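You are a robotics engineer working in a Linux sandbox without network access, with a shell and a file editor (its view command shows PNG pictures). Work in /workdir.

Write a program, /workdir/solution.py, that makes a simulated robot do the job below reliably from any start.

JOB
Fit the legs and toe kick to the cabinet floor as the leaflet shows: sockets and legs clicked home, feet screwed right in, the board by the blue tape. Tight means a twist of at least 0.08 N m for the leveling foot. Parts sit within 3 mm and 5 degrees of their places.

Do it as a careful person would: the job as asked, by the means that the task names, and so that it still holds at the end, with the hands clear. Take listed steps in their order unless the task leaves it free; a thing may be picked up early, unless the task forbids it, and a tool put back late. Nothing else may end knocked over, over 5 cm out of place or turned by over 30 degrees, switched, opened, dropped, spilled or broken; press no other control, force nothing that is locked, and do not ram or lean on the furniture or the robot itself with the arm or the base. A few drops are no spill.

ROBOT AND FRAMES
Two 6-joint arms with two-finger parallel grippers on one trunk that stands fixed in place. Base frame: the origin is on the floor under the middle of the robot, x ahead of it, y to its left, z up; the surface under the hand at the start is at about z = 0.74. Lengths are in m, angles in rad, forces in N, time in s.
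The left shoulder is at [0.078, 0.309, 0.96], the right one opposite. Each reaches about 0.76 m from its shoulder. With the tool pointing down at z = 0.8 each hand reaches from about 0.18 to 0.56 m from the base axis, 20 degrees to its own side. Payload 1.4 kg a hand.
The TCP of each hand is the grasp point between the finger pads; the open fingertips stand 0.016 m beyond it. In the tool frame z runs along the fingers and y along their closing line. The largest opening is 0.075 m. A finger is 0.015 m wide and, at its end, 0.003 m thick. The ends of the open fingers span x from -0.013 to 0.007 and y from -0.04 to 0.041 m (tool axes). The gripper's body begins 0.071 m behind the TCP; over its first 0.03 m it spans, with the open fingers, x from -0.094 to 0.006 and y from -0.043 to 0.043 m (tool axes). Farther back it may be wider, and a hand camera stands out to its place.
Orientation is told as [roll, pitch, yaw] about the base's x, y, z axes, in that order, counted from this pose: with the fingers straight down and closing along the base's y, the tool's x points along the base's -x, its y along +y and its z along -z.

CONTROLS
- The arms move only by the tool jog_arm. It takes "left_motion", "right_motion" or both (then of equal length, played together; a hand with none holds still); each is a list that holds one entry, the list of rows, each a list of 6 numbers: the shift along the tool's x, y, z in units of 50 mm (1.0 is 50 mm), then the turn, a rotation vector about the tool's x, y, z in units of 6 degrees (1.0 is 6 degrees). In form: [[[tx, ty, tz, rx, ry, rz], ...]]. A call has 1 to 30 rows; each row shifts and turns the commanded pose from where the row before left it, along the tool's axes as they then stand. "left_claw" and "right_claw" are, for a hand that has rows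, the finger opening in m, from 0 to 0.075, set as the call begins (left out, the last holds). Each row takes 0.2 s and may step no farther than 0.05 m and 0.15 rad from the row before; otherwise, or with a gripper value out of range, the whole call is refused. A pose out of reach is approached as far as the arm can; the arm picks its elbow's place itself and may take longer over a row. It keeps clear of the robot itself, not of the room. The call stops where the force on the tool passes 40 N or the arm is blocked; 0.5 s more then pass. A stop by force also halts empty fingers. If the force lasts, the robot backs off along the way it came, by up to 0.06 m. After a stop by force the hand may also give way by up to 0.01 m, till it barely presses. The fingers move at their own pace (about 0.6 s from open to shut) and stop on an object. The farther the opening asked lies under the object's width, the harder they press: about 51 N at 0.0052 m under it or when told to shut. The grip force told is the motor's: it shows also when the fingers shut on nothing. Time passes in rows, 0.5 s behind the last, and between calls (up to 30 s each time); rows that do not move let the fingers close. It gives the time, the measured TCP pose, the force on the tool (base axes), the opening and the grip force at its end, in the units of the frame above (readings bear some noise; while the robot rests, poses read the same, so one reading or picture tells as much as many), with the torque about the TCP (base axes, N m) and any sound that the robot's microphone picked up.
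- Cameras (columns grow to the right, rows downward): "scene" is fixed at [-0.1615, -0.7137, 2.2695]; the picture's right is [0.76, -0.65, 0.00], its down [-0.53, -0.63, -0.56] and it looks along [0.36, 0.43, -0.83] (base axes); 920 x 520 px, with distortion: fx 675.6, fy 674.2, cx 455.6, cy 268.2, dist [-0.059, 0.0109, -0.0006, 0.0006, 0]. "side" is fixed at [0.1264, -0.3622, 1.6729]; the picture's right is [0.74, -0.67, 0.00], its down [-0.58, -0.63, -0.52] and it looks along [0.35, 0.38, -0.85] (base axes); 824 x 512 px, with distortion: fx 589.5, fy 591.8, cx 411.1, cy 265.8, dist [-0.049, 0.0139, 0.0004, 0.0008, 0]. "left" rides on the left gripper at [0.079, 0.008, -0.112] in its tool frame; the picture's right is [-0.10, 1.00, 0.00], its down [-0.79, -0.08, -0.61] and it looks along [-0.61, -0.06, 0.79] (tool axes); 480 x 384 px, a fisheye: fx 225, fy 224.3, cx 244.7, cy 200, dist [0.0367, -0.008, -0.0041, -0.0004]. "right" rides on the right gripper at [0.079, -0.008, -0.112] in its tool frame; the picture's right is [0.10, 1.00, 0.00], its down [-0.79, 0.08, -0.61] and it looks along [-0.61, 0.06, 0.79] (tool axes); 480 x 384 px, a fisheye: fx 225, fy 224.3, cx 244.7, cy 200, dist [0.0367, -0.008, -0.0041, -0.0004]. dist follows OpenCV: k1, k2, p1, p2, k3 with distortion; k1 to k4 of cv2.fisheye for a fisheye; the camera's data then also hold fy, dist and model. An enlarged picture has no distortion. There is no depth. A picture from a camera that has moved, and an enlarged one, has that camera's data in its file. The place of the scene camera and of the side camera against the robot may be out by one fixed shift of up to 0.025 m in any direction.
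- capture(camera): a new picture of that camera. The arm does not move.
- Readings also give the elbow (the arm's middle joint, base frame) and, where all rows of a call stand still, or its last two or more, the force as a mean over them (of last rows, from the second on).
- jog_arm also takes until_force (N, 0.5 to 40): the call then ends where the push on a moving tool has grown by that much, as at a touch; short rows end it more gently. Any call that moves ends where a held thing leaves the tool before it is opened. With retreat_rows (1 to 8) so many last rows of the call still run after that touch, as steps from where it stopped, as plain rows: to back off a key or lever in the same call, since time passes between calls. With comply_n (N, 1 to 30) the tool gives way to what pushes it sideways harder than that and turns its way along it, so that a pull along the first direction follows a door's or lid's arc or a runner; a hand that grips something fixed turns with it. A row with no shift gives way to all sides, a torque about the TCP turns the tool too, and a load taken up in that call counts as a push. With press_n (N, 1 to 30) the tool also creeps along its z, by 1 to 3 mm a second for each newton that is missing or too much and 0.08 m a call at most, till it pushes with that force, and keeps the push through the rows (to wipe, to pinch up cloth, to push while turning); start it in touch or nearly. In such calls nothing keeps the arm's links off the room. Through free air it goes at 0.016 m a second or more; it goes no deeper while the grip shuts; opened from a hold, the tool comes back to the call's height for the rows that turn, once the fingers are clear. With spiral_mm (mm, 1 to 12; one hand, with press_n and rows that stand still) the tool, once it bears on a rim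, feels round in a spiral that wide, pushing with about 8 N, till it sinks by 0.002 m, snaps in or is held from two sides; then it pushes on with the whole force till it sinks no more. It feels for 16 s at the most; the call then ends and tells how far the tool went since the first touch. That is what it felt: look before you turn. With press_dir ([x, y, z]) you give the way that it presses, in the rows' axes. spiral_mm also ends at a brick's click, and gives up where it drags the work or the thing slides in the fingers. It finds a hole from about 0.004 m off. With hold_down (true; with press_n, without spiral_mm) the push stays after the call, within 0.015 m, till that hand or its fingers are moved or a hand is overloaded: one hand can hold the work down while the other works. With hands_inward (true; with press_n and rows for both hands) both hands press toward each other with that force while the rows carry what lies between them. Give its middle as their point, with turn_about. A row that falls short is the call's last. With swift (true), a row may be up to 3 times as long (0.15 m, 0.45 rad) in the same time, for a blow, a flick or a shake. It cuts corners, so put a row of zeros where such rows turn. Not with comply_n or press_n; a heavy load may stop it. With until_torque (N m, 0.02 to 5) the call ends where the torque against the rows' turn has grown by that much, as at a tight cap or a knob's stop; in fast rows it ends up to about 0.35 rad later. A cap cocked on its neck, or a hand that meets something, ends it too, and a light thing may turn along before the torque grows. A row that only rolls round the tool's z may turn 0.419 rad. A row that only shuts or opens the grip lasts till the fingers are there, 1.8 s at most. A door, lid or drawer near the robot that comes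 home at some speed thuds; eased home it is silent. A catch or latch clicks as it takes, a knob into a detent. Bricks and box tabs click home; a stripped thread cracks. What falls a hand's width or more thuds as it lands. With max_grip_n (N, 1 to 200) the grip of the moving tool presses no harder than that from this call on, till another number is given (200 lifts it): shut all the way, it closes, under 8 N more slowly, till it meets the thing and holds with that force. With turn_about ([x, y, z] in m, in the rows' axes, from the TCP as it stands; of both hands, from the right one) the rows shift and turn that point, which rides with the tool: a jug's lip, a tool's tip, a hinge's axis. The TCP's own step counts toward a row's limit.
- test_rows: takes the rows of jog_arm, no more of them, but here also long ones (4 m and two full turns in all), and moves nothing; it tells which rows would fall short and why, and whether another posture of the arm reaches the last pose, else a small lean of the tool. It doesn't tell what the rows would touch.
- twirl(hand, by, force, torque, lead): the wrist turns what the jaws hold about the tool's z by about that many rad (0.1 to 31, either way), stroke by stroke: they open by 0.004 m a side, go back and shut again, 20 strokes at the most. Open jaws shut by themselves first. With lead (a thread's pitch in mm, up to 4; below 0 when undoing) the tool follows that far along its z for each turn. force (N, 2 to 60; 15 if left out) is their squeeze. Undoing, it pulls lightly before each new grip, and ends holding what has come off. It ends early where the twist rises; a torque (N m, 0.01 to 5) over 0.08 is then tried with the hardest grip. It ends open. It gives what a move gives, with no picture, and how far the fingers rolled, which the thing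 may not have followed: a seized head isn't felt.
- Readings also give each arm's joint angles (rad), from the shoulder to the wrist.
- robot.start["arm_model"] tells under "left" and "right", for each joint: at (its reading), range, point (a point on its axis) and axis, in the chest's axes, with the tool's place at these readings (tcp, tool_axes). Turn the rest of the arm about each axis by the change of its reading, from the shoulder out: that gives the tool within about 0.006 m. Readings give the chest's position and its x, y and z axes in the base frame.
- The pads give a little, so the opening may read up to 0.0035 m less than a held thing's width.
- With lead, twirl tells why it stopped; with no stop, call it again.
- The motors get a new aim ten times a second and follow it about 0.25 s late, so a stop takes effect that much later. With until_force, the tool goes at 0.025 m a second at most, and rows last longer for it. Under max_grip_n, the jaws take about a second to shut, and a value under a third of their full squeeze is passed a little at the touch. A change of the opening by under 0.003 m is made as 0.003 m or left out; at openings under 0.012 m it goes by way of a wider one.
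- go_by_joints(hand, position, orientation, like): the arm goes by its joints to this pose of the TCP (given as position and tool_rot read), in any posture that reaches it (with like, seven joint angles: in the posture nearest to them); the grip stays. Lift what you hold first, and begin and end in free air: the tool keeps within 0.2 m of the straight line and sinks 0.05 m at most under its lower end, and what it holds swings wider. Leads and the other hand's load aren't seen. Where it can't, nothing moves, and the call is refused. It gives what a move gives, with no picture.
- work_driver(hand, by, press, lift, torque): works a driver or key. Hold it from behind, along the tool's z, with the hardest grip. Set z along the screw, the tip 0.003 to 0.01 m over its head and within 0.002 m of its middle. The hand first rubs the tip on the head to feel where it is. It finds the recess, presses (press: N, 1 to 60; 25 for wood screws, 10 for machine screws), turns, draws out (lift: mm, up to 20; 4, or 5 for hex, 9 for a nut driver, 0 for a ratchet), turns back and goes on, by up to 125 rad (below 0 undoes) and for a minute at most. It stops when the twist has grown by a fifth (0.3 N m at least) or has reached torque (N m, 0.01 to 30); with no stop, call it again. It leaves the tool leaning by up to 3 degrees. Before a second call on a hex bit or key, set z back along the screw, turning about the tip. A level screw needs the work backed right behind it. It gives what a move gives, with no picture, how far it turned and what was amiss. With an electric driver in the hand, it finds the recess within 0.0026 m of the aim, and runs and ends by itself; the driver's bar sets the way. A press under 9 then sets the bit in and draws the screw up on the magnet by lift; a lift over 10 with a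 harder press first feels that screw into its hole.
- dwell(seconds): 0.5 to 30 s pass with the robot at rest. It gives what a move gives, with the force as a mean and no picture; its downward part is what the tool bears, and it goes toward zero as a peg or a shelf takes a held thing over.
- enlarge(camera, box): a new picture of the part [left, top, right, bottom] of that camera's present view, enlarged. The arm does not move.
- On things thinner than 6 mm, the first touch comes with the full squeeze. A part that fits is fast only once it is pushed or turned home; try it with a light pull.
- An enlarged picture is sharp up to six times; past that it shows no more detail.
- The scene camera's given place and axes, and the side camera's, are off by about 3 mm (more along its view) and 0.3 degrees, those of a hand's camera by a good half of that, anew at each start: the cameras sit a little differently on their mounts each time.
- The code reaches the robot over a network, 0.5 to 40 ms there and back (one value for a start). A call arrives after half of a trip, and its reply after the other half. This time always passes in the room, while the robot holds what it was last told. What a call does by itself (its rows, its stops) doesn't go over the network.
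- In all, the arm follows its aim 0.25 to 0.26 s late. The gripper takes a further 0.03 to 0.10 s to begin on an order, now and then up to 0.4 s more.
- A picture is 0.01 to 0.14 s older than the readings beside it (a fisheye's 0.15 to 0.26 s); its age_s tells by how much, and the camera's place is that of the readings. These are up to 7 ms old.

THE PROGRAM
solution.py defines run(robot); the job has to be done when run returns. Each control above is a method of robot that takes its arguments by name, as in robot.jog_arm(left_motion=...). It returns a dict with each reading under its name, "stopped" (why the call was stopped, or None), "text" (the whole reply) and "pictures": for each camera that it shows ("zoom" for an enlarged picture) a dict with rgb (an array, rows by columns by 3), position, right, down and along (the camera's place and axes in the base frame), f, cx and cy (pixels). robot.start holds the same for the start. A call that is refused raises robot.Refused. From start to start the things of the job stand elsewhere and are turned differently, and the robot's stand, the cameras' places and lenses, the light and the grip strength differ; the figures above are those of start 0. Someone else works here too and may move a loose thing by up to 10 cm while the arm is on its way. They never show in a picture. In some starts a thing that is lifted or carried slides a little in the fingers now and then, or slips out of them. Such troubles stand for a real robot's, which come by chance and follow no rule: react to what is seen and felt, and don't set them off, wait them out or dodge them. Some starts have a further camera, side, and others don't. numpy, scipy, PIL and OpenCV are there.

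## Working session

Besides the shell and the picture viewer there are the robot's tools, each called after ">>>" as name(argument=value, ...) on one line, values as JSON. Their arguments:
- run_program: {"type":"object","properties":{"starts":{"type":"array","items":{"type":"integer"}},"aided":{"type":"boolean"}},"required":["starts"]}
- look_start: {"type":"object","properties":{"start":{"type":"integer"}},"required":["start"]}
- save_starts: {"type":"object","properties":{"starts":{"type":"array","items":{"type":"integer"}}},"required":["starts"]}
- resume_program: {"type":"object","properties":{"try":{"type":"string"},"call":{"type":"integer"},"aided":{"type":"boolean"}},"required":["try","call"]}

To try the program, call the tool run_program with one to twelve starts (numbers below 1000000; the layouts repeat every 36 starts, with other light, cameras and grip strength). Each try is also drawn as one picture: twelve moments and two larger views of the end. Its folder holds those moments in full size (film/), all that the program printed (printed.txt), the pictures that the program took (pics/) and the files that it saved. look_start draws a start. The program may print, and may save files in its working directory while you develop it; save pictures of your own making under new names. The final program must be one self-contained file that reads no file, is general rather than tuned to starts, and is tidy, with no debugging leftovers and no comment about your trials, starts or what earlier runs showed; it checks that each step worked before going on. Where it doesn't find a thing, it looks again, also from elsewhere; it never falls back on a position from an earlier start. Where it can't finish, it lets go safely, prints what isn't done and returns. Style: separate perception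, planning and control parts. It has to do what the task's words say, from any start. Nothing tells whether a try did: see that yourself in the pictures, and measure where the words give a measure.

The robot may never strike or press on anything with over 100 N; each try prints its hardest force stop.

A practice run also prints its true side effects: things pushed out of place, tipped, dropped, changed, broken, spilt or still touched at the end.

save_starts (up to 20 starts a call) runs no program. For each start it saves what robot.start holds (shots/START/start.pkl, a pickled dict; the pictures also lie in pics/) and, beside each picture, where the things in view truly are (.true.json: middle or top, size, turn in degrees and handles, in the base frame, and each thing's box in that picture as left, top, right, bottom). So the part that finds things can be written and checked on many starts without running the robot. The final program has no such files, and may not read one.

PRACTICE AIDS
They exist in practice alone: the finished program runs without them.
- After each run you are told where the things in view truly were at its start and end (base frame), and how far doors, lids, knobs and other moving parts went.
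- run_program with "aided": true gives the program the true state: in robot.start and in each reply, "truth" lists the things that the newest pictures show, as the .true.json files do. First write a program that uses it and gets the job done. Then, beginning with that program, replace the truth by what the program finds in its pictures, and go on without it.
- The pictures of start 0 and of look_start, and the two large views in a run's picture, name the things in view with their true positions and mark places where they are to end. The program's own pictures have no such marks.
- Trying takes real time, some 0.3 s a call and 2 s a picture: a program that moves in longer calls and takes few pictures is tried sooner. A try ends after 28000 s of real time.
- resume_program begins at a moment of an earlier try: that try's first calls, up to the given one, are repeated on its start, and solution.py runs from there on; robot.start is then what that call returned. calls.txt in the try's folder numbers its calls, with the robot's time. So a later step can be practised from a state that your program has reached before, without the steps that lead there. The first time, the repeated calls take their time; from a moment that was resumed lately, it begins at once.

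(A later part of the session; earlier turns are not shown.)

```bash
cd /workdir; grep -n "def \|BOARD" src/c_plan.py; cat dev_head.py dev_main.py dev_lean.py
```

```text
12:def grasp_pose(height, pitch, depth, spin=0.0):
25:    def __init__(self, shape, bands, pitches):
52:BOARD_OPENING = 60 * MM
56:def squared(thing):
64:def spun_like(pose, model):
91:def opening_for(width, tight=False):
98:def link_balls(linkage, joints):
106:    def __init__(self, world, arms):
110:    def clearance(self, arm, joints, opening, without=(), load=None, limit=40 * MM, alone=False):
149:    def pose_costs(self, arm, tools, opening, rise, without=(), reserve=1.0):
167:    def roomy_costs(self, arm, tools, width, rise, without=(), reserve=1.0):
175:    def press_costs(arm, tools, home):
181:    def grasp_costs(self, arm, thing, pose, rise, tight=False):
194:    def stages(self, thing, lying=False):
197:        if shape is BOARD:
209:    def next_move(self, things, home, shuffle=0.0):
217:        def table(thing, pose, rise, tight=False):
246:    def spin_for(self, arm, goal, rise, pressed=False):
257:    def resting_place(self, arm):
268:    def stroke(self, foot):
283:    def rake(self, things):
311:    def panel_pull(self):
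318:        far = min((place_of(self.world.home(BOARD, None)) - arm.linkage.base for arm in self.arms), key=np.linalg.norm) @ across
334:    def board_move(self, board, home):
340:        best, balls = (np.inf,), hand_balls(BOARD_OPENING)
348:            takes = self.pose_costs(arm, board.pose @ pinches, BOARD_OPENING, 30 * MM, [board]) + (skews / (14 * DEG)) ** 2
349:            takes[(BOARD.distance(apply(pinches, balls[:, :3])) - balls[:, 3]).min(1) < 4 * MM] = np.inf
352:                puts = self.pose_costs(arm, goals @ grasp, 30 * MM, DEPTH[BOARD] + 8 * MM, [board]) + (leans / (2 * DEG)) ** 2
360:    def board_lean(self, arm):
363:        tools = self.world.home(BOARD, None) @ leans @ inverse(arm.load.seat)
364:        costs = self.pose_costs(arm, tools, 30 * MM, DEPTH[BOARD] + 8 * MM, reserve=0.5) + (leans[:, 2, 1] / (1.5 * DEG)) ** 2
370:    def above(arm, tool, rise):
376:    def route(self, arm, goal, opening):
380:        def lifted(joints, rise, pull):
389:        def weigh(vias):
415:    def viewpoint(self, arm, point, distance, bearing=0.0, slant=25 * DEG, roll=0.0, hiders=(), alone=True):

# ---------------------------------------------------------------- dev
import pickle,time,sys,traceback
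np.set_printoptions(precision=4,suppress=True,linewidth=200)
class Spy:
    def __init__(s,robot):
        s.r=robot;s.start=robot.start;s.Refused=robot.Refused;s.n=0;s.truth=robot.start.get('truth');s.clock=robot.start.get('clock',0);s.pic=None;s.npic=0;s.last=None
    def __getattr__(s,name):
        f=getattr(s.r,name)
        def g(**k):
            assert s.n<G.get('cap',3000),'cap';r=f(**k);s.n+=1;s.clock=r.get('clock',s.clock);s.last=r
            if r.get('pictures'): s.pic=list(r['pictures'].values())[0];s.truth=r.get('truth');s.npic+=1
            return r
        return g
def packed(p):
    q=dict(p);q['rgb']=cv2.imencode('.jpg',np.asarray(p['rgb'],np.uint8),[cv2.IMWRITE_JPEG_QUALITY,97,cv2.IMWRITE_JPEG_SAMPLING_FACTOR,cv2.IMWRITE_JPEG_SAMPLING_FACTOR_444])[1];return q
def guarded(f):
    def g(robot):
        try: f(robot)
        except Exception as e:
            tb=traceback.extract_tb(e.__traceback__);print('CRASH',repr(e),[(t.name,t.lineno) for t in tb[-4:]])
    return g

import io,functools,os
LOG=open('log.txt','w');G={}
def log(*a):
    s=G.get('spy');print('%4d %6.1f'%((s.n,s.clock) if s else (0,0)),*a,file=LOG,flush=True)
def mm(v): return '['+' '.join('%.1f'%x for x in np.ravel(v)/MM)+']'
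def dg(v): return '['+' '.join('%.1f'%x for x in np.ravel(v)/DEG)+']'
def tw(a,b): t=twist_between(a,b);return mm(t[:3])+dg(t[3:])
def brief(x):
    if isinstance(x,Arm): return x.side
    if isinstance(x,Shape): return x.name
    if isinstance(x,Thing): return '%s@%s/%.0f'%(x.shape.name,mm(x.middle),lean_of(x.pose)/DEG)
    if isinstance(x,Move): return '%s %s c%.1f lean%.0f al%.0f %s'%(x.arm.side,brief(x.thing),x.cost,np.arccos(-(x.thing.pose@x.grasp)[2,2].clip(-1,1))/DEG,np.arccos(-x.grasp[2,2].clip(-1,1))/DEG,'final' if x.final else 'stage'+mm(place_of(x.goal)))
    if isinstance(x,(str,int,bool)): return str(x)
    if isinstance(x,float): return '%.4f'%x
    return ''
def trace(cls,name,after=None,before=True):
    f=getattr(cls,name)
    @functools.wraps(f)
    def g(self,*a,**k):
        if before: log(name,*[b for b in map(brief,a) if b])
        r=f(self,*a,**k)
        if after:
            t=after(self,r,*a)
            if t: log('   ',name,'>',t)
        return r
    setattr(cls,name,g)
SHAPES={s.name:s for s in (CLIP_RING,CLIP_CHANNEL,PANEL,SOCKET,LEG,FOOT,CLIP,BOARD,LEAFLET,RACK,ROBOT_BEAM,HAND,LINK)}
class Pk(pickle.Pickler):
    def persistent_id(s,o):
        if isinstance(o,Shape): return o.name
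        if isinstance(o,Spy): return 'spy'
        if isinstance(o,View) : return 'view'
class Up(pickle.Unpickler):
    def persistent_load(s,i): return G['spy'] if i=='spy' else None if i=='view' else SHAPES[i]
    def find_class(s,m,n): return globals()[n] if n in globals() and m.split('.')[0] not in('numpy','builtins') else super().find_class(m,n)
def state(job):
    return dict(world=job.world.__dict__,arms=[{**a.__dict__,'linkage':a.linkage.errors} for a in job.arms])
def flat(o):
    if isinstance(o,(Thing,Load)):
        if id(o) not in flat.seen: flat.seen[id(o)]=('OBJ',type(o).__name__,id(o),{k:flat(v) for k,v in o.__dict__.items()})
        return flat.seen[id(o)]
    if isinstance(o,Shape): return ('SHAPE',o.name)
    if isinstance(o,(Spy,View)): return None
    if isinstance(o,dict): return ('DICT',[(flat(k),flat(v)) for k,v in o.items()])
    if isinstance(o,list): return [flat(v) for v in o]
    if isinstance(o,tuple): return ('TUP',[flat(v) for v in o])
    return o
def unflat(o,seen):
    if isinstance(o,list): return [unflat(v,seen) for v in o]
    if not isinstance(o,tuple): return o
    if o[0]=='SHAPE': return SHAPES[o[1]]
    if o[0]=='DICT': return {unflat(k,seen):unflat(v,seen) for k,v in o[1]}
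    if o[0]=='TUP': return tuple(unflat(v,seen) for v in o[1])
    if o[2] not in seen: seen[o[2]]=globals()[o[1]](**{k:unflat(v,seen) for k,v in o[3].items()})
    return seen[o[2]]
STATES={};CALLS=[]
def checkpoint(job,tag=''):
    flat.seen={};STATES[G['spy'].n]=pickle.dumps(flat(state(job)));pickle.dump(STATES,open('states.pkl','wb'));log('CHECKPOINT',tag)
def restore(job,folder,n):
    st=unflat(pickle.loads(pickle.load(open(folder+'/states.pkl','rb'))[n]),{})
    job.world.__dict__.update(st['world'])
    for a,d in zip(job.arms,st['arms']):
        a.linkage.errors=d['linkage']
        for k in d:
            if k not in('robot','linkage','lens'): setattr(a,k,d[k])
_cap=Spy.__getattr__
def _spy(s,name):
    g=_cap(s,name)
    def h(**k):
        r=g(**k)
        if name in('capture','enlarge'): s.cam=k['camera']
        elif r.get('stopped') or r.get('heard'): log('      !',str(r.get('stopped'))[15:75],'|',r.get('heard'),[r.get(h+'_force') for h in('left','right') if h+'_motion' in k] if r.get('heard') else '')
        if name=='jog_arm' and 'job' in G:
            a=[a for a in G['job'].arms if a.side+'_motion' in k][0];CALLS.append((s.n,a.side,a.aim,k,{x:y for x,y in r.items() if x.startswith(a.side) or x in('stopped','heard')},sys._getframe(3).f_code.co_name))
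        return r
    return h
Spy.__getattr__=_spy
def pic(): return '#%d'%(G['spy'].npic+G.get('pic0',0))
VIEWS=[]
_locate=locate
def locate(view,shape,guess,cov,others=()):
    s=_locate(view,shape,guess,cov,others)
    if G.get('verbose'):
        log('      see',pic(),shape.name,'m%.2f d%.2f v%.2f'%(s.match,s.detail,s.in_view),tw(guess@shift(*shape.middle),s.pose@shift(*shape.middle)))
        VIEWS.append(dict(n=G['spy'].n,pic=G['spy'].npic+G.get('pic0',0),side='left' if view.linkage.sense<0 else 'right',errors=view.linkage.errors.copy(),mount=view.mount,width=[a.width for a in G['job'].arms if a.linkage is view.linkage][0],shape=shape.name,guess=guess.copy(),cov=cov,pose=s.pose.copy(),others=[(o.shape.name,o.pose.copy()) for o in others]))
    return s
_print=print
def print(*a,**k):
    if 'file' not in k: log('PRINT',*a)
    _print(*a,**k)
def tru(job,hole,names=('leveling foot','cabinet leg','leg socket','toe kick clip')):
    T=G['spy'].truth
    if not T: return ''
    T=T['things'] if isinstance(T,dict) else T
    f=[t for t in T if t['name']=='cabinet floor']
    if f: G['tp']=f[0]
    f=G.get('tp')
    if not f: return ''
    P=shift(*f['centre'][:2],PANEL_Z)@turn('z',f['yaw']*DEG);out=[]
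    for t in T:
        p=apply(inverse(P),np.array(t['centre']))/MM
        if hole is None:
            if t['name']=='toe kick board': out.append('board%s t%s y%.0f'%(mm(p*MM),t['tilt'],wrap((t['yaw']-f['yaw'])*DEG)/DEG))
        elif t['name'] in names and np.hypot(*(p[:2]-HOLES[hole]))<25:
            out.append('%s(%.0f %.0f %.0f t%s y%.0f)'%(t['name'].split()[-1],*(p[:2]-HOLES[hole]),p[2],t['tilt'],wrap((t['yaw']-f['yaw'])*DEG)/DEG))
    return ' T:'+' '.join(out)
def true_seat(arm):
    T=G['spy'].truth
    if not T or not arm.load: return ''
    T=T['things'] if isinstance(T,dict) else T
    th=arm.load.thing;c=[t for t in T if t['name'].split()[-1]==th.shape.name]
    if not c: return ''
    t=min(c,key=lambda t:np.linalg.norm(t['centre']-th.middle))
    return ' T%s t%s/%.0f'%(mm(t['centre']-th.middle),t['tilt'],lean_of(th.pose)/DEG)
def setup(robot):
    spy=G['spy']=Spy(robot);job=G['job']=Job(spy)
    for n in('take','press_again','set_down','rake','pull_panel','insert','screw','let_go','back_off','put_aside','take_board','insert_board','tighten_with_clip','straighten','lift_off'):
        if hasattr(Fitter,n): trace(Fitter,n)
    trace(Fitter,'stroke',lambda s,r,c,hole,*a:'%.0f tw %.2f add %.2f'%(s.world.turned[hole]/DEG,c.twists[-1],c.added_twist),False)
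    trace(Fitter,'foot_height',lambda s,r,arm,hole,*a:'h %.1f off%s'%(r/MM,mm(apply(inverse(s.world.home(FOOT,hole)),s.world.fitted[FOOT,hole].middle)[:2]))+tru(job,hole),False)
    trace(Fitter,'leave',None)
    trace(Scout,'height_of_fitted',lambda s,r,arm,shape,hole,*a:'' if shape is FOOT else 'h %s'%(r and round(r/MM,1))+tru(job,hole),False)
    trace(Arm,'unwind')
    trace(Crank,'miss',lambda s,r,*a:'@%.0f '%(s.angle/DEG)+mm(r[:3])+dg(r[3:]),False)
    trace(Crank,'swing',lambda s,r,*a:s.push and '@%.0f F%s T%s'%(s.angle/DEG,s.arm.force.round(0),s.arm.torque),False)
    def after_go(s,r,depth,force=0,*a):
        t='%.1f/%.0fN%s d %.1f off%s F%s T%s'%(depth/MM,force,' wig' if a else '',s.depth/MM,tw(shift(*s.depth*s.down)@s.start@shift(*s.point),s.arm.pose@shift(*s.point)),s.arm.force.round(0),s.arm.torque)
        if G.get('flex') and force>=10:
            v=s.arm.view();W=job.world;g=W.panel.pose;x=_locate(v,PANEL,g,camera_doubt(v,place_of(g),5,1.5),job.scout.in_the_way(s.arm))
            true=g@inverse(x.pose)@s.arm.linkage.true_pose(s.arm.joints);t+=' cam'+tw(s.arm.pose,true)
            G.setdefault('FLEX',[]).append((s.arm.side,s.arm.linkage.errors.copy(),s.arm.joints,true,s.arm.force,s.arm.torque,force,x.match,s.point));pickle.dump(G['FLEX'],open('flex.pkl','wb'))
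        return t
    trace(Plunge,'go',after_go,False)
    trace(Fitter,'close_in',lambda s,r,arm,th,g,*a:tw(th.pose@g,arm.pose),False)
    trace(Scout,'gauge',lambda s,r,arm,hole,*a:tw(spun_like(r,arm.load.thing.pose) if arm.load.thing.shape.round else r,arm.load.thing.pose)+' rl%.1f'%(lean_of(r,s.world.panel.pose)/DEG)+tru(job,hole),False)
    f4=Scout.sight_load
    def sight_load(s,arm,margin,*a):
        old=arm.load.seat.copy();r=f4(s,arm,margin,*a);mid=shift(*arm.load.thing.shape.middle)
        if not r or np.abs(old-arm.load.seat).max()>1e-6: log('   seat',margin,r,tw(old@mid,arm.load.seat@mid),true_seat(arm))
        return r
    Scout.sight_load=sight_load
    trace(Scout,'check_panel',lambda s,r:mm(place_of(s.world.panel.pose))+'%.1f'%(yaw_of(s.world.panel.pose)/DEG),False)
    trace(Arm,'grip',lambda s,r,*a:'w %.1f'%(s.width/MM),False)
    for n in('find_missing','learn_ends','find_board','find_panel','check_panel'): trace(Scout,n,lambda s,r,*a:'',n!='learn_ends')
    f=Job.bring
    def bring(self,shape,hole,*a):
        checkpoint(self,'%s %s'%(shape.name,hole));return f(self,shape,hole,*a)
    Job.bring=bring
    trace(Scout,'clip_turn',lambda s,r,w,hole:('None' if r is None else '%.1f'%(r/DEG))+' @%.0f'%(s.world.turned[hole]/DEG)+tru(job,hole,('toe kick clip','leveling foot')),False)
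    trace(Scout,'post_watcher',lambda s,r,arm,p,*a:mm(apply(inverse(s.world.panel.pose),place_of(r.pose@r.mount))),False)
    trace(Scout,'gauge_board',lambda s,r,b,*a:tw(np.eye(4),inverse(s.world.home(BOARD,None))@b.pose)+tru(job,None) if b in s.world.fitted.values() else '',False)
    trace(Scout,'gauge_held_board',lambda s,r,arm,w:tw(np.eye(4),inverse(r)@arm.load.thing.pose)+' F'+str(arm.force.round(0))+tru(job,None),False)
    def after_fb(s,r):
        return tw(np.eye(4),inverse(s.world.panel.pose)@r.pose)+tru(job,None)
    trace(Scout,'find_board',after_fb,False)
    f3=Job.fit_board
    def fit_board(self,*a): checkpoint(job,'board');return f3(self,*a)
    Job.fit_board=fit_board
    f2=Fitter.screw
    def screw(self,*a): checkpoint(job,'screw');return f2(self,*a)
    Fitter.screw=screw
    return job
def finish(job):
    checkpoint(job,'end');pickle.dump(VIEWS,open('views.pkl','wb'));pickle.dump(CALLS,open('calls.pkl','wb'))
    _print('t %.0f n %d fitted %d'%(G['spy'].clock,G['spy'].n,len(job.world.fitted)))
def rest_truth(job,w,tag):
    w.view();T=G['spy'].truth;T=T['things'] if isinstance(T,dict) else T
    f=[t for t in T if t['name']=='cabinet floor'][0];P=shift(*f['centre'][:2],PANEL_Z)@turn('z',f['yaw']*DEG)
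    def near(n): return sorted([(apply(inverse(P),np.array(t['centre']))/MM,t) for t in T if t['name']==n and abs(apply(inverse(P),np.array(t['centre']))[0])<.17 and abs(apply(inverse(P),np.array(t['centre']))[1]-.1)<.05],key=lambda x:x[0][0])
    S=near('leg socket');C=near('toe kick clip');B=near('toe kick board');o=np.mean([p for p,_ in S],0)*[1,1,0]-[0,78,0] if len(S)==2 else np.zeros(3)
    print(tag,'B',*['%.1f %.1f %.0f t%d'%(*(p-o),t['tilt']) for p,t in B],'C',[(int(round(p[1]-s[1])),round(p[2]),t['tilt'],round(wrap((t['yaw']-f['yaw'])*DEG)/DEG)) for (p,t),(s,_) in zip(C,S)])
def lean_tests(job,tests):
    F,S,W=job.fitter,job.scout,job.world
    move,pinch=job.planner.board_move(S.find_board(),W.home(BOARD,None));F.take_board(move,pinch,18);arm=job.holder
    board,lean=arm.load.thing,job.planner.board_lean(arm)
    F.carry(arm,W.home(BOARD,None)@lean@shift(0,9*MM,0)@turn('x',7*DEG),DEPTH[BOARD]+25*MM)
    w=S.post_watcher(arm,S.on_panel(0,0.11,0.04),0.5,55*DEG);rest_truth(job,w,'before')
    plunge,bottom=F.slide_in(arm,lambda:S.gauge_held_board(arm,w)@lean)
    plunge.press(5);arm.relax();home=S.gauge_held_board(arm,w);rest_truth(job,w,'seated');checkpoint(job,'seated')
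    seat=arm.load.seat
    for tilt,pull,push,lift in tests:
        S.sight_panel(arm,arm.view());home=W.home(BOARD,None)
        if lift:
            arm.steer(home@shift(0,0,lift*MM)@inverse(seat),step=2*MM);arm.tare()
        goal=home@shift(0,pull*MM,0)@turn('x',tilt*DEG)@inverse(seat)
        for _ in range(2): arm.steer(goal,step=1*MM)
        if push: arm.bear([arm.pose],[-push*UP],apply(seat,np.zeros(3)),[arm.lag])
        rest_truth(job,w,'held %s'%str((tilt,pull,push,lift)))
        arm.play([],claw=16*MM,rest=6);arm.relax();arm.play([],claw=50*MM,rest=6);rest_truth(job,w,'   open')
        arm.play([],rest=29);arm.play([],rest=29);rest_truth(job,w,'   later')
        arm.steer(home@inverse(seat),step=2*MM);arm.grip(18);arm.grip()

def pull_tests(job,tests):
    F,S,W=job.fitter,job.scout,job.world;arm=job.holder;w=[a for a in job.arms if a is not arm][0];seat=arm.load.seat
    for tilt,pull,push,mode in tests:
        S.sight_panel(arm,arm.view());home=W.home(BOARD,None);out=home[:3,1]
        arm.steer(home@shift(0,0,3*MM)@turn('x',tilt*DEG)@inverse(seat),step=2*MM);arm.tare()
        goal=home@shift(0,1.5*MM,0)@turn('x',tilt*DEG)@inverse(seat);pt=apply(seat,np.zeros(3))
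        arm.steer(goal,step=1*MM)
        arm.bear([goal]*3,[pull*out*k/3-push*UP*k/3 for k in(1,2,3)],pt,[arm.lag]*3)
        rest_truth(job,w,'held %s F%s'%(str((tilt,pull,push,mode)),(arm.force@home[:3,:3]).round(0)))
        if mode:
            arm.relax();rest_truth(job,w,'   relaxed')
        arm.play([],claw=22*MM,rest=6);arm.relax();arm.play([],claw=50*MM,rest=6);rest_truth(job,w,'   open')
        arm.steer(home@inverse(seat),step=2*MM);arm.grip(18);arm.grip()
def soft_tests(job,tests):
    F,S,W=job.fitter,job.scout,job.world;arm=job.holder;w=[a for a in job.arms if a is not arm][0];seat=arm.load.seat
    for tilt,pull,push,mode in tests:
        S.sight_panel(arm,arm.view());home=W.home(BOARD,None);out=home[:3,1]
        for _ in range(2): arm.steer(home@shift(0,0,3*MM)@turn('x',tilt*DEG)@inverse(seat),step=2*MM)
        arm.tare();pt=apply(seat,np.zeros(3))
        g=lambda y,z:home@shift(0,y*MM,z*MM)@turn('x',tilt*DEG)@inverse(seat)
        arm.bear([g(0,3),g(1,3),g(1.6,3),g(1.6,2),g(1.6,1),g(1.6,0),g(1.6,0),g(1.6,0)],[0*out,pull*out/2,pull*out,pull*out,pull*out,pull*out,pull*out-push*UP/2,pull*out-push*UP],pt,[arm.lag]*8)
        rest_truth(job,w,'pulled %s F%s'%(str((tilt,pull,push,mode)),(arm.force@home[:3,:3]).round(0)))
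        here=shift(*place_of(arm.pose@seat)-place_of(g(0,0)@seat))@g(0,0)
        arm.bear([here]*2,[pull*out/2-push*UP,-push*UP],pt,[arm.lag]*2)
        rest_truth(job,w,'   pushed F%s'%(arm.force@home[:3,:3]).round(0))
        if 'r' in mode:
            arm.relax();rest_truth(job,w,'   relaxed')
        if 's' in mode:
            arm.play([],claw=0.0,rest=4,max_grip_n=3)
            for o in(14.5,17.6): arm.play([],claw=o*MM,rest=4)
        arm.play([],claw=24*MM,rest=4);rest_truth(job,w,'   OPEN');arm.relax()
        arm.steer(home@inverse(seat),step=2*MM);arm.grip(18);arm.grip()
def lay_tests(job,tests):
    F,S,W=job.fitter,job.scout,job.world;arm=job.holder;w=[a for a in job.arms if a is not arm][0];seat=arm.load.seat
    for tilt,pull,push,gap,way in tests:
        S.sight_panel(arm,arm.view());home=W.home(BOARD,None);out=home[:3,1]
        for _ in range(2): arm.steer(home@shift(0,0,3*MM)@turn('x',tilt*DEG)@inverse(seat),step=2*MM)
        arm.tare();pt=apply(seat,np.zeros(3))
        g=lambda y,z:home@shift(0,y*MM,z*MM)@turn('x',tilt*DEG)@inverse(seat)
        arm.bear([g(0,3),g(1,3),g(1.6,3),g(1.6,2),g(1.6,1),g(1.6,0),g(1.6,0),g(1.6,0)],[0*out,pull*out/2,pull*out,pull*out,pull*out,pull*out,pull*out-push*UP/2,pull*out-push*UP],pt,[arm.lag]*8)
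        here=shift(*place_of(arm.pose@seat)-place_of(g(0,0)@seat))@g(0,0)
        arm.bear([here]*2,[pull*out/2-push*UP,-push*UP],pt,[arm.lag]*2)
        arm.relax();rest_truth(job,w,'%s F%s'%(str((tilt,pull,push,gap,way)),(arm.force@home[:3,:3]).round(0)));p0=arm.pose
        arm.play([],claw=(12+gap)*MM,rest=4);rest_truth(job,w,'  ajar %.1f %s'%(arm.width/MM,mm((place_of(arm.pose)-place_of(p0))@home[:3,:3])))
        for _ in range(3):
            left=way*MM-(place_of(arm.pose)-place_of(p0))@out
            if left>.4*MM: arm.steer(shift(*left*out)@arm.pose,step=.2*MM)
        rest_truth(job,w,'  laid %s'%mm((place_of(arm.pose)-place_of(p0))@home[:3,:3]))
        arm.play([],claw=45*MM,rest=29);arm.call('dwell',seconds=20);rest_truth(job,w,'  OPEN')
        arm.steer(home@inverse(seat),step=2*MM);arm.grip(18);arm.grip()
class Fine:
    def __init__(s,arm):
        s.arm=arm;L=arm.linkage;q=L.backward(arm.aim);D=np.array([.5,.6,-.8,1.6,1.6,1.6])*DEG;lags=[]
        for k in(1,-1):
            arm.glide(L.forward(q+k*D),step=3*MM,rest=3);lags.append(L.backward(arm.aim)-arm.joints)
            print('moved',dg(arm.joints-q))
        s.neutral=(lags[0]+lags[1])/2;s.band=np.abs(lags[0]-lags[1])/2;print('neutral',(s.neutral/DEG).round(2),'band',(s.band/DEG).round(2))
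        arm.glide(L.forward(q),step=3*MM)
    def to(s,pose,push=np.zeros(3),point=np.zeros(3),step=1*MM,band=1):
        arm,L=s.arm,s.arm.linkage;q=L.read_joints(pose);T=L.torques(q,push,point)
        sense=np.clip((q+L.LINK_GIVE*T-arm.joints)/(0.03*DEG),-1,1)*band;arm.bend=L.LINK_GIVE*T
        arm.glide(L.forward(q+s.neutral+s.band*sense+(L.MOTOR_GIVE+L.LINK_GIVE)*T),step=step*3)
    def rest(s,push,point):
        arm,L=s.arm,s.arm.linkage;T=L.torques(arm.joints,push,point);arm.bend=np.zeros(6)
        arm.glide(L.forward(arm.joints+s.neutral+L.MOTOR_GIVE*T),step=3*MM)
def fine_start(job):
    F,S,W=job.fitter,job.scout,job.world;arm=job.holder;w=[a for a in job.arms if a is not arm][0]
    arm.steer(shift(0,0,40*MM)@arm.pose,step=4*MM);f=Fine(arm)
    plunge,bottom=F.slide_in(arm,lambda:S.gauge_held_board(arm,w));return f
def fine_tests(job,f,tests):
    F,S,W=job.fitter,job.scout,job.world;arm=job.holder;w=[a for a in job.arms if a is not arm][0]
    for tilt,back,push,last in tests:
        arm.steer(shift(0,0,3*MM)@arm.pose,step=2*MM);home=S.gauge_held_board(arm,w);seat=arm.load.seat;out=home[:3,1];pt=place_of(seat)
        def at(): t=twist_between(np.eye(4),inverse(home)@arm.linkage.true_pose(arm.joints)@seat);return ' '.join('%.1f'%x for x in np.r_[t[:3]/MM,t[3:]/DEG])
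        g=lambda y,z,t:home@shift(0,y*MM,z*MM)@turn('x',-t*DEG)@inverse(seat)
        f.to(g(0,2.5,0));f.to(g(1.6,2.5,0),2.5*out,pt);f.rest(np.zeros(3),pt);rest_truth(job,w,'%s pulled %s'%(str((tilt,back,push,last)),at()))
        here=inverse(home)@arm.pose@seat;y=here[1,3]/MM-back;yaw=turn('z',yaw_of(here))
        g=lambda y,z,t:home@shift(0,y*MM,z*MM)@yaw@turn('x',-t*DEG)@inverse(seat)
        for z in(2,1): f.to(g(y,z,tilt))
        a=at()
        f.to(g(y,-.5,tilt),-push*UP,pt);b=at();f.rest(-last*UP,pt);rest_truth(job,w,'  %s | %s | %s'%(a,b,at()))
        arm.play([],claw=45*MM,rest=12);rest_truth(job,w,'  OPEN '+at())
        arm.steer(home@inverse(seat),step=2*MM);arm.grip(18);arm.grip()
```

```bash
cd /workdir; sed -n 44,60p src/c_plan.py; sed -n 104,262p src/c_plan.py; sed -n 330,376p src/c_plan.py
```

```text
    FOOT: Grasps(FOOT, [(31.5, 50.5, 5, 0), (33, 50.5, 11, 1.5), (12, 22, 10, 5)], PITCHES + SIDEWAYS + [180]),
    LEG: Grasps(LEG, [(64, 32, 4, -0.6), (52, 32, 4, -0.8), (66, 32, 7, 0.2), (54, 32, 7, 0.1), (36, 32, 7, 0.3), (15, 32, 7, 0.6),
                      (60, 32, 12, 3), (28, 32, 12, 3)], PITCHES + SIDEWAYS),
    CLIP: Grasps(CLIP, [(11.5, 51, 7, -1.2), (14, 51, 7, 0), (9, 51, 7, 1), (15, 51, 11, 2.5)], PITCHES + SIDEWAYS + [-145, 160]),
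}
STAGES = [(x, y) for x in (-100, -50, 0, 50, 100) for y in (-85, -20, 45)] + [(-165, 0), (165, 0)]
WIDE_STAGES = [(-60, -45), (60, -45), (-60, 35), (60, 35)]
BORES = {CLIP: (21.5 * MM, 18 * MM), SOCKET: (16.4 * MM, 43 * MM), FOOT: (15.7 * MM, 38 * MM), LEG: (11.5 * MM, 80 * MM)}
BOARD_OPENING = 60 * MM
HANDLING = 4.0  # cost of setting a part down and taking it again


def squared(thing):
    """The pose of a thing; a round one that is not upright is spun so that its y axis is level."""
    axis = thing.pose[:3, 2]
    if not thing.shape.round or abs(axis[2]) > 0.97:
        return thing.pose

class Planner:
    def __init__(self, world, arms):
        self.world, self.arms = world, arms
        self.random = np.random.default_rng(1)

    def clearance(self, arm, joints, opening, without=(), load=None, limit=40 * MM, alone=False):
        """For each row of joints, the least gap between the arm, with its load, and everything else.

        If it is to work alone, the other arm is thought to be parked.
        """
        tools = arm.linkage.true_pose(joints)
        balls = hand_balls(opening)
        balls[len(FINGER_BALLS) * 2:, 3] += 4 * MM
        if load:
            edges = load.thing.shape.edges[:, :3]
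            balls = np.vstack([balls, np.pad(apply(load.seat, edges[::1 + len(edges) // 150]), ((0, 0), (0, 1)))])
        links, link_radii = link_balls(arm.linkage, joints)
        points = np.concatenate([apply(tools, balls[:, :3]), links], 1)
        radii = np.broadcast_to(np.r_[balls[:, 3], link_radii], points.shape[:2])
        heights = points[..., 2] - radii
        gaps = np.clip(heights - self.world.ground, np.minimum(heights - TABLE_Z, 3 * MM), limit)
        low, high = points.min((0, 1)), points.max((0, 1))
        for thing in self.world.things(without):
            corners = apply(thing.pose, thing.shape.corners)
            start, end = corners.min(0) - limit - 45 * MM, corners.max(0) + limit + 45 * MM
            if (start < high).all() and (end > low).all():
                near = ((points > start) & (points < end)).all(-1)
                gap = thing.shape.distance(apply(inverse(thing.pose), points[near])) - radii[near]
                gaps[near] = np.minimum(gaps[near], gap)
        gaps = gaps.min(1)
        hand = slice(2 * len(FINGER_BALLS) - 1, -len(link_radii))
        for other in self.arms:
            joints_now = joints if other is arm else (PARKED if alone and not other.load else other.joints)[None]
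            elbow, base = other.linkage.joint_places(joints_now)[:, :1], other.linkage.base
            bodies = base - [0, 0, 0.05] + np.linspace(0, 1, 5)[:, None] * (elbow - base + [0, 0, 0.05])
            if other is not arm:
                other_hand = apply(other.linkage.true_pose(joints_now), np.vstack([BODY_BALLS[[1, 10, 12, 14, 19], :3], np.zeros(3)]))
                bodies = np.concatenate([bodies, link_balls(other.linkage, joints_now)[0], other_hand], 1)
            mine = hand if other is arm else slice(hand.start, None)
            distances = np.linalg.norm(points[:, mine, None] - bodies[:, None], axis=-1) - radii[:, mine, None]
            distances[..., :2] -= 22 * MM  # the shoulder is stouter than the links
            gaps = np.minimum(gaps, distances.min((1, 2)) - 50 * MM)
        return gaps

    def pose_costs(self, arm, tools, opening, rise, without=(), reserve=1.0):
        """Cost of having the tool at each pose and going straight up from it; infinite where that can't be.

        A plan keeps the whole reserve of joint travel and room; a move that is under way may use some of it up.
        """
        joints = arm.linkage.read_joints(np.stack([tools, shift(0, 0, rise / 2) @ tools, shift(0, 0, rise) @ tools]))
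        room = arm.linkage.slack(joints).min(0)
        costs, able = np.full(room.shape, np.inf), (room > reserve * SLACK) & (tools[..., 2, 2] < -0.3)
        if able.any():
            joints = joints[:, able]
            gaps = self.clearance(arm, joints.reshape(-1, 6), opening, without, limit=12 * MM, alone=True).reshape(3, -1).min(0)
            bend = joints[..., 2].min(0) - Linkage.BEND
            lean = np.arccos(-tools[able][:, 2, 2].clip(-1, 1))
            awkward = (6 * np.maximum(0.35 - room[able], 0) ** 2 + 8 * np.maximum(0.8 - bend, 0) ** 2 + 80 * np.maximum(0.45 - bend, 0) ** 2
                       + 0.1 * joints[0, :, 5] ** 2 + 0.5 * (joints[0, :, 4] - np.pi / 2) ** 2 + (lean / (40 * DEG)) ** 2)
            costs[able] = np.where(gaps > (3 * reserve - 1.5) * MM, awkward + ((12 * MM - gaps) / (6 * MM)) ** 2, np.inf)
        return costs

    def roomy_costs(self, arm, tools, width, rise, without=(), reserve=1.0):
        """Costs of tool poses round a thing of that width, and the opening that goes with each."""
        openings = np.array([opening_for(width), opening_for(width, tight=True)])
        costs = np.array([self.pose_costs(arm, tools, opening, rise, without, reserve) for opening in openings])
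        costs[1] += 1.5
        return costs.min(0), openings[costs.argmin(0)]

    @staticmethod
    def press_costs(arm, tools, home):
        """Cost of pressing a part home with the tool at each pose: the soft wrist needs travel in hand for that."""
        joints = arm.linkage.read_joints(tools)
        gives = Linkage.MOTOR_GIVE * arm.linkage.torques(joints, -28 * UP, place_of(inverse(tools) @ home))
        return 60 * np.maximum((np.abs(gives) - arm.linkage.room(joints, gives))[..., 3:].max(-1) + 0.01, 0)

    def grasp_costs(self, arm, thing, pose, rise, tight=False):
        """Cost of each hold and spin on the thing, were it at the pose."""
        grasps = GRASPS[thing.shape]
        costs = np.full(grasps.poses.shape[:2], np.inf)
        for width in np.unique(grasps.widths):
            rows = grasps.widths == width
            tools = pose @ grasps.poses[rows]
            costs[rows] = (self.roomy_costs(arm, tools, width, rise, [thing])[0] if tight else
                           self.pose_costs(arm, tools, opening_for(width), rise, [thing]))
        middle = apply(pose, thing.shape.middle)
        sights = place_of(pose @ grasps.poses @ shift(*CAMERA)).reshape(-1, 3) - middle
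        return costs + 15 * (ROBOT_BEAM.entry(middle, sights, -15 * MM) < 1).reshape(costs.shape)

    def stages(self, thing, lying=False):
        """Free poses on the panel in which a part can be set down."""
        shape, poses = thing.shape, []
        if shape is BOARD:
            return [level(self.world.panel.pose, PANEL_Z)]
        rests = [rest for rest in shape.rests if 1 < lean_of(rest) < 3] if lying else shape.rests[:1]
        yaws = np.arange(0, 360, 30 if lying else 360 if shape.round else 45) * DEG
        for spot, rest, yaw in itertools.product(WIDE_STAGES if lying else STAGES, rests, yaws):
            pose = shape.resting(apply(self.world.panel.pose, np.r_[spot, 0] * MM), PANEL_Z, rest, yaw)
            points = apply(pose, shape.corners)
            if all(other.shape.distance(apply(inverse(other.pose), points)).min() > 20 * MM
                   for other in self.world.things([thing, self.world.panel])):
                poses.append(pose)
        return poses

    def next_move(self, things, home, shuffle=0.0):
        """The first move on the cheapest way of one of the things to the home pose, by up to three stages; None if there is none.

        Costs are shaken by the shuffle, so that another way is tried after a setback.
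        """
        sample_part, shape = things[0], things[0].shape
        grasps = GRASPS[shape]

        def table(thing, pose, rise, tight=False):
            costs = np.array([self.grasp_costs(arm, thing, pose, rise, tight) for arm in self.arms])
            return costs + shuffle * (self.random.random(costs.shape) + self.random.random(costs.shape[:2] + (1,)))

        takes = np.array([table(thing, squared(thing), HOVER, True) for thing in things]) + grasps.costs[:, None]
        goals = [home]
        fits = table(sample_part, home, DEPTH[shape] + 20 * MM, True)
        if shape in CLICKING:
            fits += [self.press_costs(arm, home @ grasps.poses, home) for arm in self.arms]
        puts = [fits.min(-1) + grasps.blind * DEPTH[shape] / (15 * MM)]
        ahead = [1.5 * puts[0]]
        for lying in (False, True):
            if (takes.min(-1)[:, None] + ahead).min() < HANDLING * (1.5 + lying):
                break
            stages = self.stages(sample_part, lying)
            goals += stages
            puts += [table(sample_part, pose, HOVER).min(-1) + lying for pose in stages]
            ahead = np.array([1.5 * puts[0]] + [np.inf + put for put in puts[1:]])
            for _ in range(3):
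                onward = (np.array(puts) + grasps.costs + ahead.min(0)).min((1, 2))
                ahead[1:] = (np.array(puts) + HANDLING + onward[:, None, None])[1:]
        totals = takes + np.min(ahead, 0)[..., None]
        if np.isinf(totals.min()):
            return None
        which, side, hold, spin = np.unravel_index(totals.argmin(), totals.shape)
        goal = np.array(ahead)[:, side, hold].argmin()
        things[which].pose = squared(things[which])
        return Move(totals.min(), self.arms[side], things[which], grasps.poses[hold, spin], grasps.widths[hold], goals[goal], goal == 0)

    def spin_for(self, arm, goal, rise, pressed=False):
        """The goal pose of the arm's load, spun as suits the arm best, and the opening with which to let go there."""
        load = arm.load
        goals = goal @ turn("z", np.arange(0, 360, 5 if load.thing.shape.round else 360) * DEG)
        costs, openings = self.roomy_costs(arm, goals @ inverse(load.seat), load.width, rise, reserve=0.0)
        if pressed:
            costs += self.press_costs(arm, goals @ inverse(load.seat), goal)
        if np.isinf(costs.min()):
            raise Setback(f"the {load.thing.shape.name} sits awry in the hand")
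        return goals[costs.argmin()], openings[costs.argmin()]

    def resting_place(self, arm):
        """The stage on which the arm can best set its load down."""
        load, spins = arm.load, turn("z", SPINS if arm.load.thing.shape.round else np.zeros(1))
        for lying in (False, True):
            stages = self.stages(load.thing, lying)
            costs = [self.roomy_costs(arm, stage @ spins @ inverse(load.seat), load.width, 22 * MM, reserve=0.3)[0].min()
            if costs.min() < best[0]:
                best = costs.min(), arm, tools[costs.argmin()], -lengths[0] * across
        return best[1:] or None

    def board_move(self, board, home):
        """The board's move, and the skewed grasp with which it is first taken.

        Far out, the fingers can't stand parallel to the board: it is pinched askew, between the tip of one finger
        and the pad of the other, and swings into line as it rises.
        """
        best, balls = (np.inf,), hand_balls(BOARD_OPENING)
        skews, leans = np.arange(-39, 40, 3) * DEG, np.arange(-8, 8.1, 1) * DEG
        depths = np.interp(np.abs(skews), [0, 20 * DEG], [30 * MM, 23 * MM])  # of the lower fingertip under the board's top
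        pivots = shift(0, 0, 88 * MM - depths / 2)
        inward = shift(0, 0, (depths * np.cos(skews) - 12 * MM * np.abs(np.sin(skews))) / 2 - FINGERTIP[2])
        for arm, along, spin, pitch in itertools.product(self.arms, np.arange(-120, 121, 30) * MM, (0, np.pi), np.arange(-20, 61, 10) * DEG):
            hand = shift(along, 0, 0) @ grasp_pose(0, pitch, 0, spin)
            grasps, pinches = pivots @ hand @ inward, pivots @ turn("x", skews) @ hand @ inward
            takes = self.pose_costs(arm, board.pose @ pinches, BOARD_OPENING, 30 * MM, [board]) + (skews / (14 * DEG)) ** 2
            takes[(BOARD.distance(apply(pinches, balls[:, :3])) - balls[:, 3]).min(1) < 4 * MM] = np.inf
            if np.isfinite(takes.min()):
                grasp, goals = grasps[takes.argmin()], home @ turn("x", leans)
                puts = self.pose_costs(arm, goals @ grasp, 30 * MM, DEPTH[BOARD] + 8 * MM, [board]) + (leans / (2 * DEG)) ** 2
                cost = puts.min() + takes.min() + (along / (35 * MM)) ** 2 + self.random.random() / 2
                if cost < best[0]:
                    best = cost, Move(cost, arm, board, grasp, 12 * MM, goals[puts.argmin()], True), pinches[takes.argmin()]
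        if len(best) == 1:
            raise Setback("no way was found to bring the board to its place")
        return best[1:]

    def board_lean(self, arm):
        """The least lean against its home with which the arm can put in the board that it holds."""
        leans = turn("x", np.arange(-8, 8.1, 0.5) * DEG)
        tools = self.world.home(BOARD, None) @ leans @ inverse(arm.load.seat)
        costs = self.pose_costs(arm, tools, 30 * MM, DEPTH[BOARD] + 8 * MM, reserve=0.5) + (leans[:, 2, 1] / (1.5 * DEG)) ** 2
        if np.isinf(costs.min()):
            raise Setback("the board sits awry in the hand")
        return leans[costs.argmin()]

    @staticmethod
    def above(arm, tool, rise):
        """The tool's pose, raised by as much of the rise as the arm can."""
        poses = shift(0, 0, np.linspace(0, rise, 12)) @ tool
        slack = arm.linkage.slack(arm.linkage.read_joints(poses))
        return poses[np.flatnonzero(slack >= min(SLACK / 2, slack[0]))[-1]]

    def route(self, arm, goal, opening):
```

```bash
cd /workdir; grep -n "^def \|^class \|    def " src/b_see.py; sed -n '/^def doubt/,/^def guess_panel/p' src/b_see.py; cat ed.py; grep -n "BOARD" src/a_base.py
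```

```text
8:def picture_pose(picture):
15:class View:
18:    def __init__(self, picture, linkage, mount, opening):
30:    def update_pose(self):
34:    def _bent(self, angle):
37:    def pixels_of(self, local):
44:    def project(self, points):
47:    def on_plane(self, pixels, height):
56:    def scale(self, point):
60:    def fill(self, mask, pixels, value):
64:    def _open_pixels(self, opening):
80:    def meets(self, points, thing, margin):
88:    def shows(self, points, others=(), tints=None):
96:def sample(image, pixels):
104:class Outline:
107:    def __init__(self, view, shape, pose, others=()):
132:    def _flanks(solid, eye, spacing):
139:    def move_to(self, pose):
153:class Sighting:
160:    def good(self, match=0.55, in_view=0.25):
164:def doubt(millimetres, degrees, frame=np.eye(4)):
171:def search(view, shape, pose, covariance, others=(), rounds=7, count=500):
201:def find_edges(view, outline, reach):
218:def refine(view, shape, pose, guess, covariance, others=()):
241:def locate(view, shape, guess, covariance, others=()):
251:def carried(lever):
258:def pivot_doubt(lever, millimetres, degrees, frame=np.eye(4)):
263:def camera_doubt(view, point, millimetres, degrees):
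268:def from_above(view, image, xs, ys, height):
274:def guess_panel(view, count=4):
296:def blobs(view, shape, middle, span, known):
305:    def mean(size):
314:def identify(view, shapes, spot, support, others, least=0.62):
334:def identify_askew(view, shapes, spot, support, others):
349:def has_colour(view, shape, pose, others):
363:def tell_ends(view, leg, others):
377:def find_channel(view, home, others):
389:def calibrate(panel_pose, looks):
399:    def panel_at(values):
402:    def misses(values):
419:def find_rack(panel, sockets):
def doubt(millimetres, degrees, frame=np.eye(4)):
    """Covariance of a twist from its standard deviations along and about a frame's axes."""
    axes = np.kron(np.eye(2), frame[:3, :3])
    sizes = np.r_[np.broadcast_to(millimetres, 3) * MM, np.broadcast_to(degrees, 3) * DEG]
    return axes @ np.diag(sizes ** 2) @ axes.T


def search(view, shape, pose, covariance, others=(), rounds=7, count=500):
    """Coarse pose: draw poses round the guess and close in on those whose border has the most contrast."""
    outline = Outline(view, shape, pose, others)
    if np.count_nonzero(outline.border) < 10:
        return pose, 0.0
    random = np.random.default_rng(0)
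    tinted = view.log @ shape.tints.T
    scale = view.scale(apply(pose, shape.middle))
    reaches = np.maximum(np.array([1.3, shape.spacing * (4.8 if shape.flat else 1.6)]) * MM * scale, [1.5, 2.0])
    information, spread, total, best = inverse(covariance), 2.0 * covariance, np.zeros(6), 0.0
    for _ in range(rounds):
        used = np.flatnonzero(outline.border)
        used = used[::1 + len(used) // 160]
        twists = random.standard_normal((count, 6)) @ np.linalg.cholesky(spread).T
        twists[0] = 0
        reach = np.clip(0.7 * np.sqrt(np.mean((twists @ outline.normal_flow[used].T) ** 2)), *reaches)
        image = np.atleast_3d(cv2.blur(tinted, (2 * int(0.7 * reach) + 1,) * 2))
        pixels = outline.pixels[used] + (twists @ outline.flow[used].reshape(-1, 6).T).reshape(count, -1, 2)
        inner, outer = pixels - reach * outline.normals[used], pixels + reach * outline.normals[used]
        contrast = np.tanh(1.3 * (sample(image, inner) - sample(image, outer)).max(-1))
        scores = (contrast * sample(view.open, inner) * sample(view.open, outer)).mean(1)
        order = np.argsort(0.004 * np.einsum("ni,ij,nj->n", twists + total, information, twists + total) - scores)
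        elite = twists[order[:count // 16]]
        step, best = elite[:len(elite) // 3].mean(0), scores[order[0]]
        spread = 1.3 * (elite - step).T @ (elite - step) / len(elite) + 0.04 * spread
        pose, total = moved(pose, step, apply(pose, shape.middle)), total + step
        outline.move_to(pose)
    return pose, float(best)


def find_edges(view, outline, reach):
    """Offset along each normal to the best edge within reach, and how clear that edge is."""
    steps = np.arange(-reach - 3, reach + 3.01, 0.5)
    colours = sample(view.rgb, outline.pixels[:, None] + steps[:, None] * outline.normals[:, None]) + 10
    light = colours ** 1.6
    slope = np.linalg.norm(gaussian_filter1d(light, 1.6, axis=1, order=1), axis=2)
    change = gaussian_filter1d(np.log(colours), 1.6, axis=1, order=1) * 5
    contrast = np.where(outline.border[:, None], outline.shape.contrast(-change), 1.2 * np.linalg.norm(change, axis=2))
    peaks = np.zeros(slope.shape, bool)
    peaks[:, 1:-1] = (slope[:, 1:-1] >= slope[:, :-2]) & (slope[:, 1:-1] > slope[:, 2:])
    merit = peaks * (np.abs(steps) <= reach) * np.clip(contrast, 0, 0.8) * (1 - 0.5 * (steps / reach) ** 2)
    rows, best = np.arange(len(merit)), np.clip(merit.argmax(1), 1, len(steps) - 2)
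    before, at, after = (slope[rows, best + k] for k in (-1, 0, 1))
    offsets = steps[best] + 0.25 * np.clip((before - after) / np.minimum(before - 2 * at + after, -1e-6), -1, 1)
    return offsets, np.clip((merit[rows, best] - 0.08) / 0.2, 0, 1)


def refine(view, shape, pose, guess, covariance, others=()):
    """Exact pose: fit the shape's edges to those of the picture, starting near them."""
    information = inverse(covariance)
    grain = max(0.6, 0.35 * MM * view.scale(apply(pose, shape.middle)))
    centred = shift(*shape.middle)
    for width in (4.0, 2.5, 1.6, 1.0, 1.0):
        outline = Outline(view, shape, pose, others)
        if np.count_nonzero(outline.border) < 10:
            return Sighting(guess, covariance, 0.0, 0.0, 0.0)
        offsets, clear = find_edges(view, outline, round(2 * width * grain) + 1)
        trust = 1 / (1 + clear.sum() / (40 if shape.flat else 12)) / grain ** 2  # neighbouring points err alike
        flow, strayed, twist = outline.normal_flow, twist_between(guess @ centred, pose @ centred), np.zeros(6)
        for _ in range(4):
            misses = offsets - flow @ twist
            weights = trust * clear * np.where(outline.border, 1, 0.6) / (1 + (misses / (width * grain)) ** 2) ** 2
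            normal = flow.T @ (flow * weights[:, None]) + information
            twist = np.linalg.solve(normal, flow.T @ (weights * offsets) - information @ strayed)
        pose = moved(pose, twist, apply(pose, shape.middle))
    hits = (np.abs(offsets - flow @ twist) < 1.6 * grain) & (clear > 0.4)
    plain = outline.points[:, 2] == 0 if shape.flat else outline.border
    return Sighting(pose, inverse(normal), max(hits[plain].sum() / max(plain.sum(), 1), hits.mean()), hits.mean(), len(hits) / outline.expected)


def locate(view, shape, guess, covariance, others=()):
    """Where a thing is that should be near the guess."""
    starts = [search(view, shape, guess, covariance, others)[0], guess]
    sightings = [refine(view, shape, starts[0], guess, covariance, others)]
    if sightings[0].detail < 0.97 if shape.flat else sightings[0].match < 0.85:
        starts[0] = search(view, shape, guess, 2 * covariance, others, rounds=9, count=1200)[0]
        sightings += [refine(view, shape, start, guess, covariance, others) for start in starts]
    return max(sightings, key=lambda sighting: (sighting.match + sighting.detail) * min(sighting.in_view, 0.5) ** 0.3)


def carried(lever):
    """The matrix that takes a twist about one point to the same twist about a point that lies the lever away."""
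    matrix = np.eye(6)
    matrix[:3, 3:] = np.cross(np.eye(3), lever).T
    return matrix


def pivot_doubt(lever, millimetres, degrees, frame=np.eye(4)):
    """Covariance of a thing's twist when it may shift, and turn about a pivot from which it lies the lever away."""
    return carried(lever) @ doubt(millimetres, degrees, frame) @ carried(lever).T


def camera_doubt(view, point, millimetres, degrees):
    """Covariance of a thing's seeming twist about a point, when the camera's own pose is in doubt."""
    return pivot_doubt(point - view.eye, millimetres, degrees)


def from_above(view, image, xs, ys, height):
    """The image laid out on a level grid, and the mask of the cells that the view shows."""
    pixels = view.project(np.stack(np.broadcast_arrays(xs[None], ys[:, None], height), -1))
    return sample(image, pixels), sample(view.open, pixels)


def guess_panel(view, count=4):
import re
def sub(p,a,b,n=1):
    p='/workdir/src/'+p if '.' in p and not p.startswith('dev') else '/workdir/'+p
    s=open(p).read();assert s.count(a)>=1,('missing',a[:60]);assert n==0 or s.count(a)==n,('count',s.count(a),a[:60]);open(p,'w').write(s.replace(a,b))
def method(p,name,new):
    """replace a def (method or function) by new text"""
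    p='/workdir/src/'+p;L=open(p).read().split('\n')
    idx=[i for i,l in enumerate(L) if re.match(r'\s*def %s\('%name,l)];assert len(idx)==1,(name,idx)
    i=idx[0];ind=len(L[i])-len(L[i].lstrip());j=i+1
    while j<len(L) and (not L[j].strip() or len(L[j])-len(L[j].lstrip())>ind): j+=1
    while not L[j-1].strip(): j-=1
    while L[i-1].strip().startswith('@'): i-=1
    if not new.strip(): j+=1
    L[i:j]=new.strip('\n').split('\n') if new.strip() else [];open(p,'w').write('\n'.join(L))
242:BOARD = Shape("board", [Solid((-205, 205), (-6, 6), (0, 88))], (1, -2.6, 0), spacing=6)
249:HOME_HEIGHT = {SOCKET: -13 * MM, CLIP: 5 * MM, LEG: 5 * MM, FOOT: 61 * MM, BOARD: 9 * MM}
250:DEPTH = {SOCKET: 13 * MM, CLIP: 25 * MM, LEG: 25 * MM, FOOT: 24 * MM, BOARD: 27 * MM}
251:PLACES = {SOCKET: list(HOLES), CLIP: CLIP_HOLES, LEG: list(HOLES), FOOT: list(HOLES), BOARD: [None]}  # in the leaflet's order
254:TIPS = {BOARD: np.array([(-0.155, 0, 0), (0.155, 0, 0)])}  # the points that go in first, where that is not the origin
```

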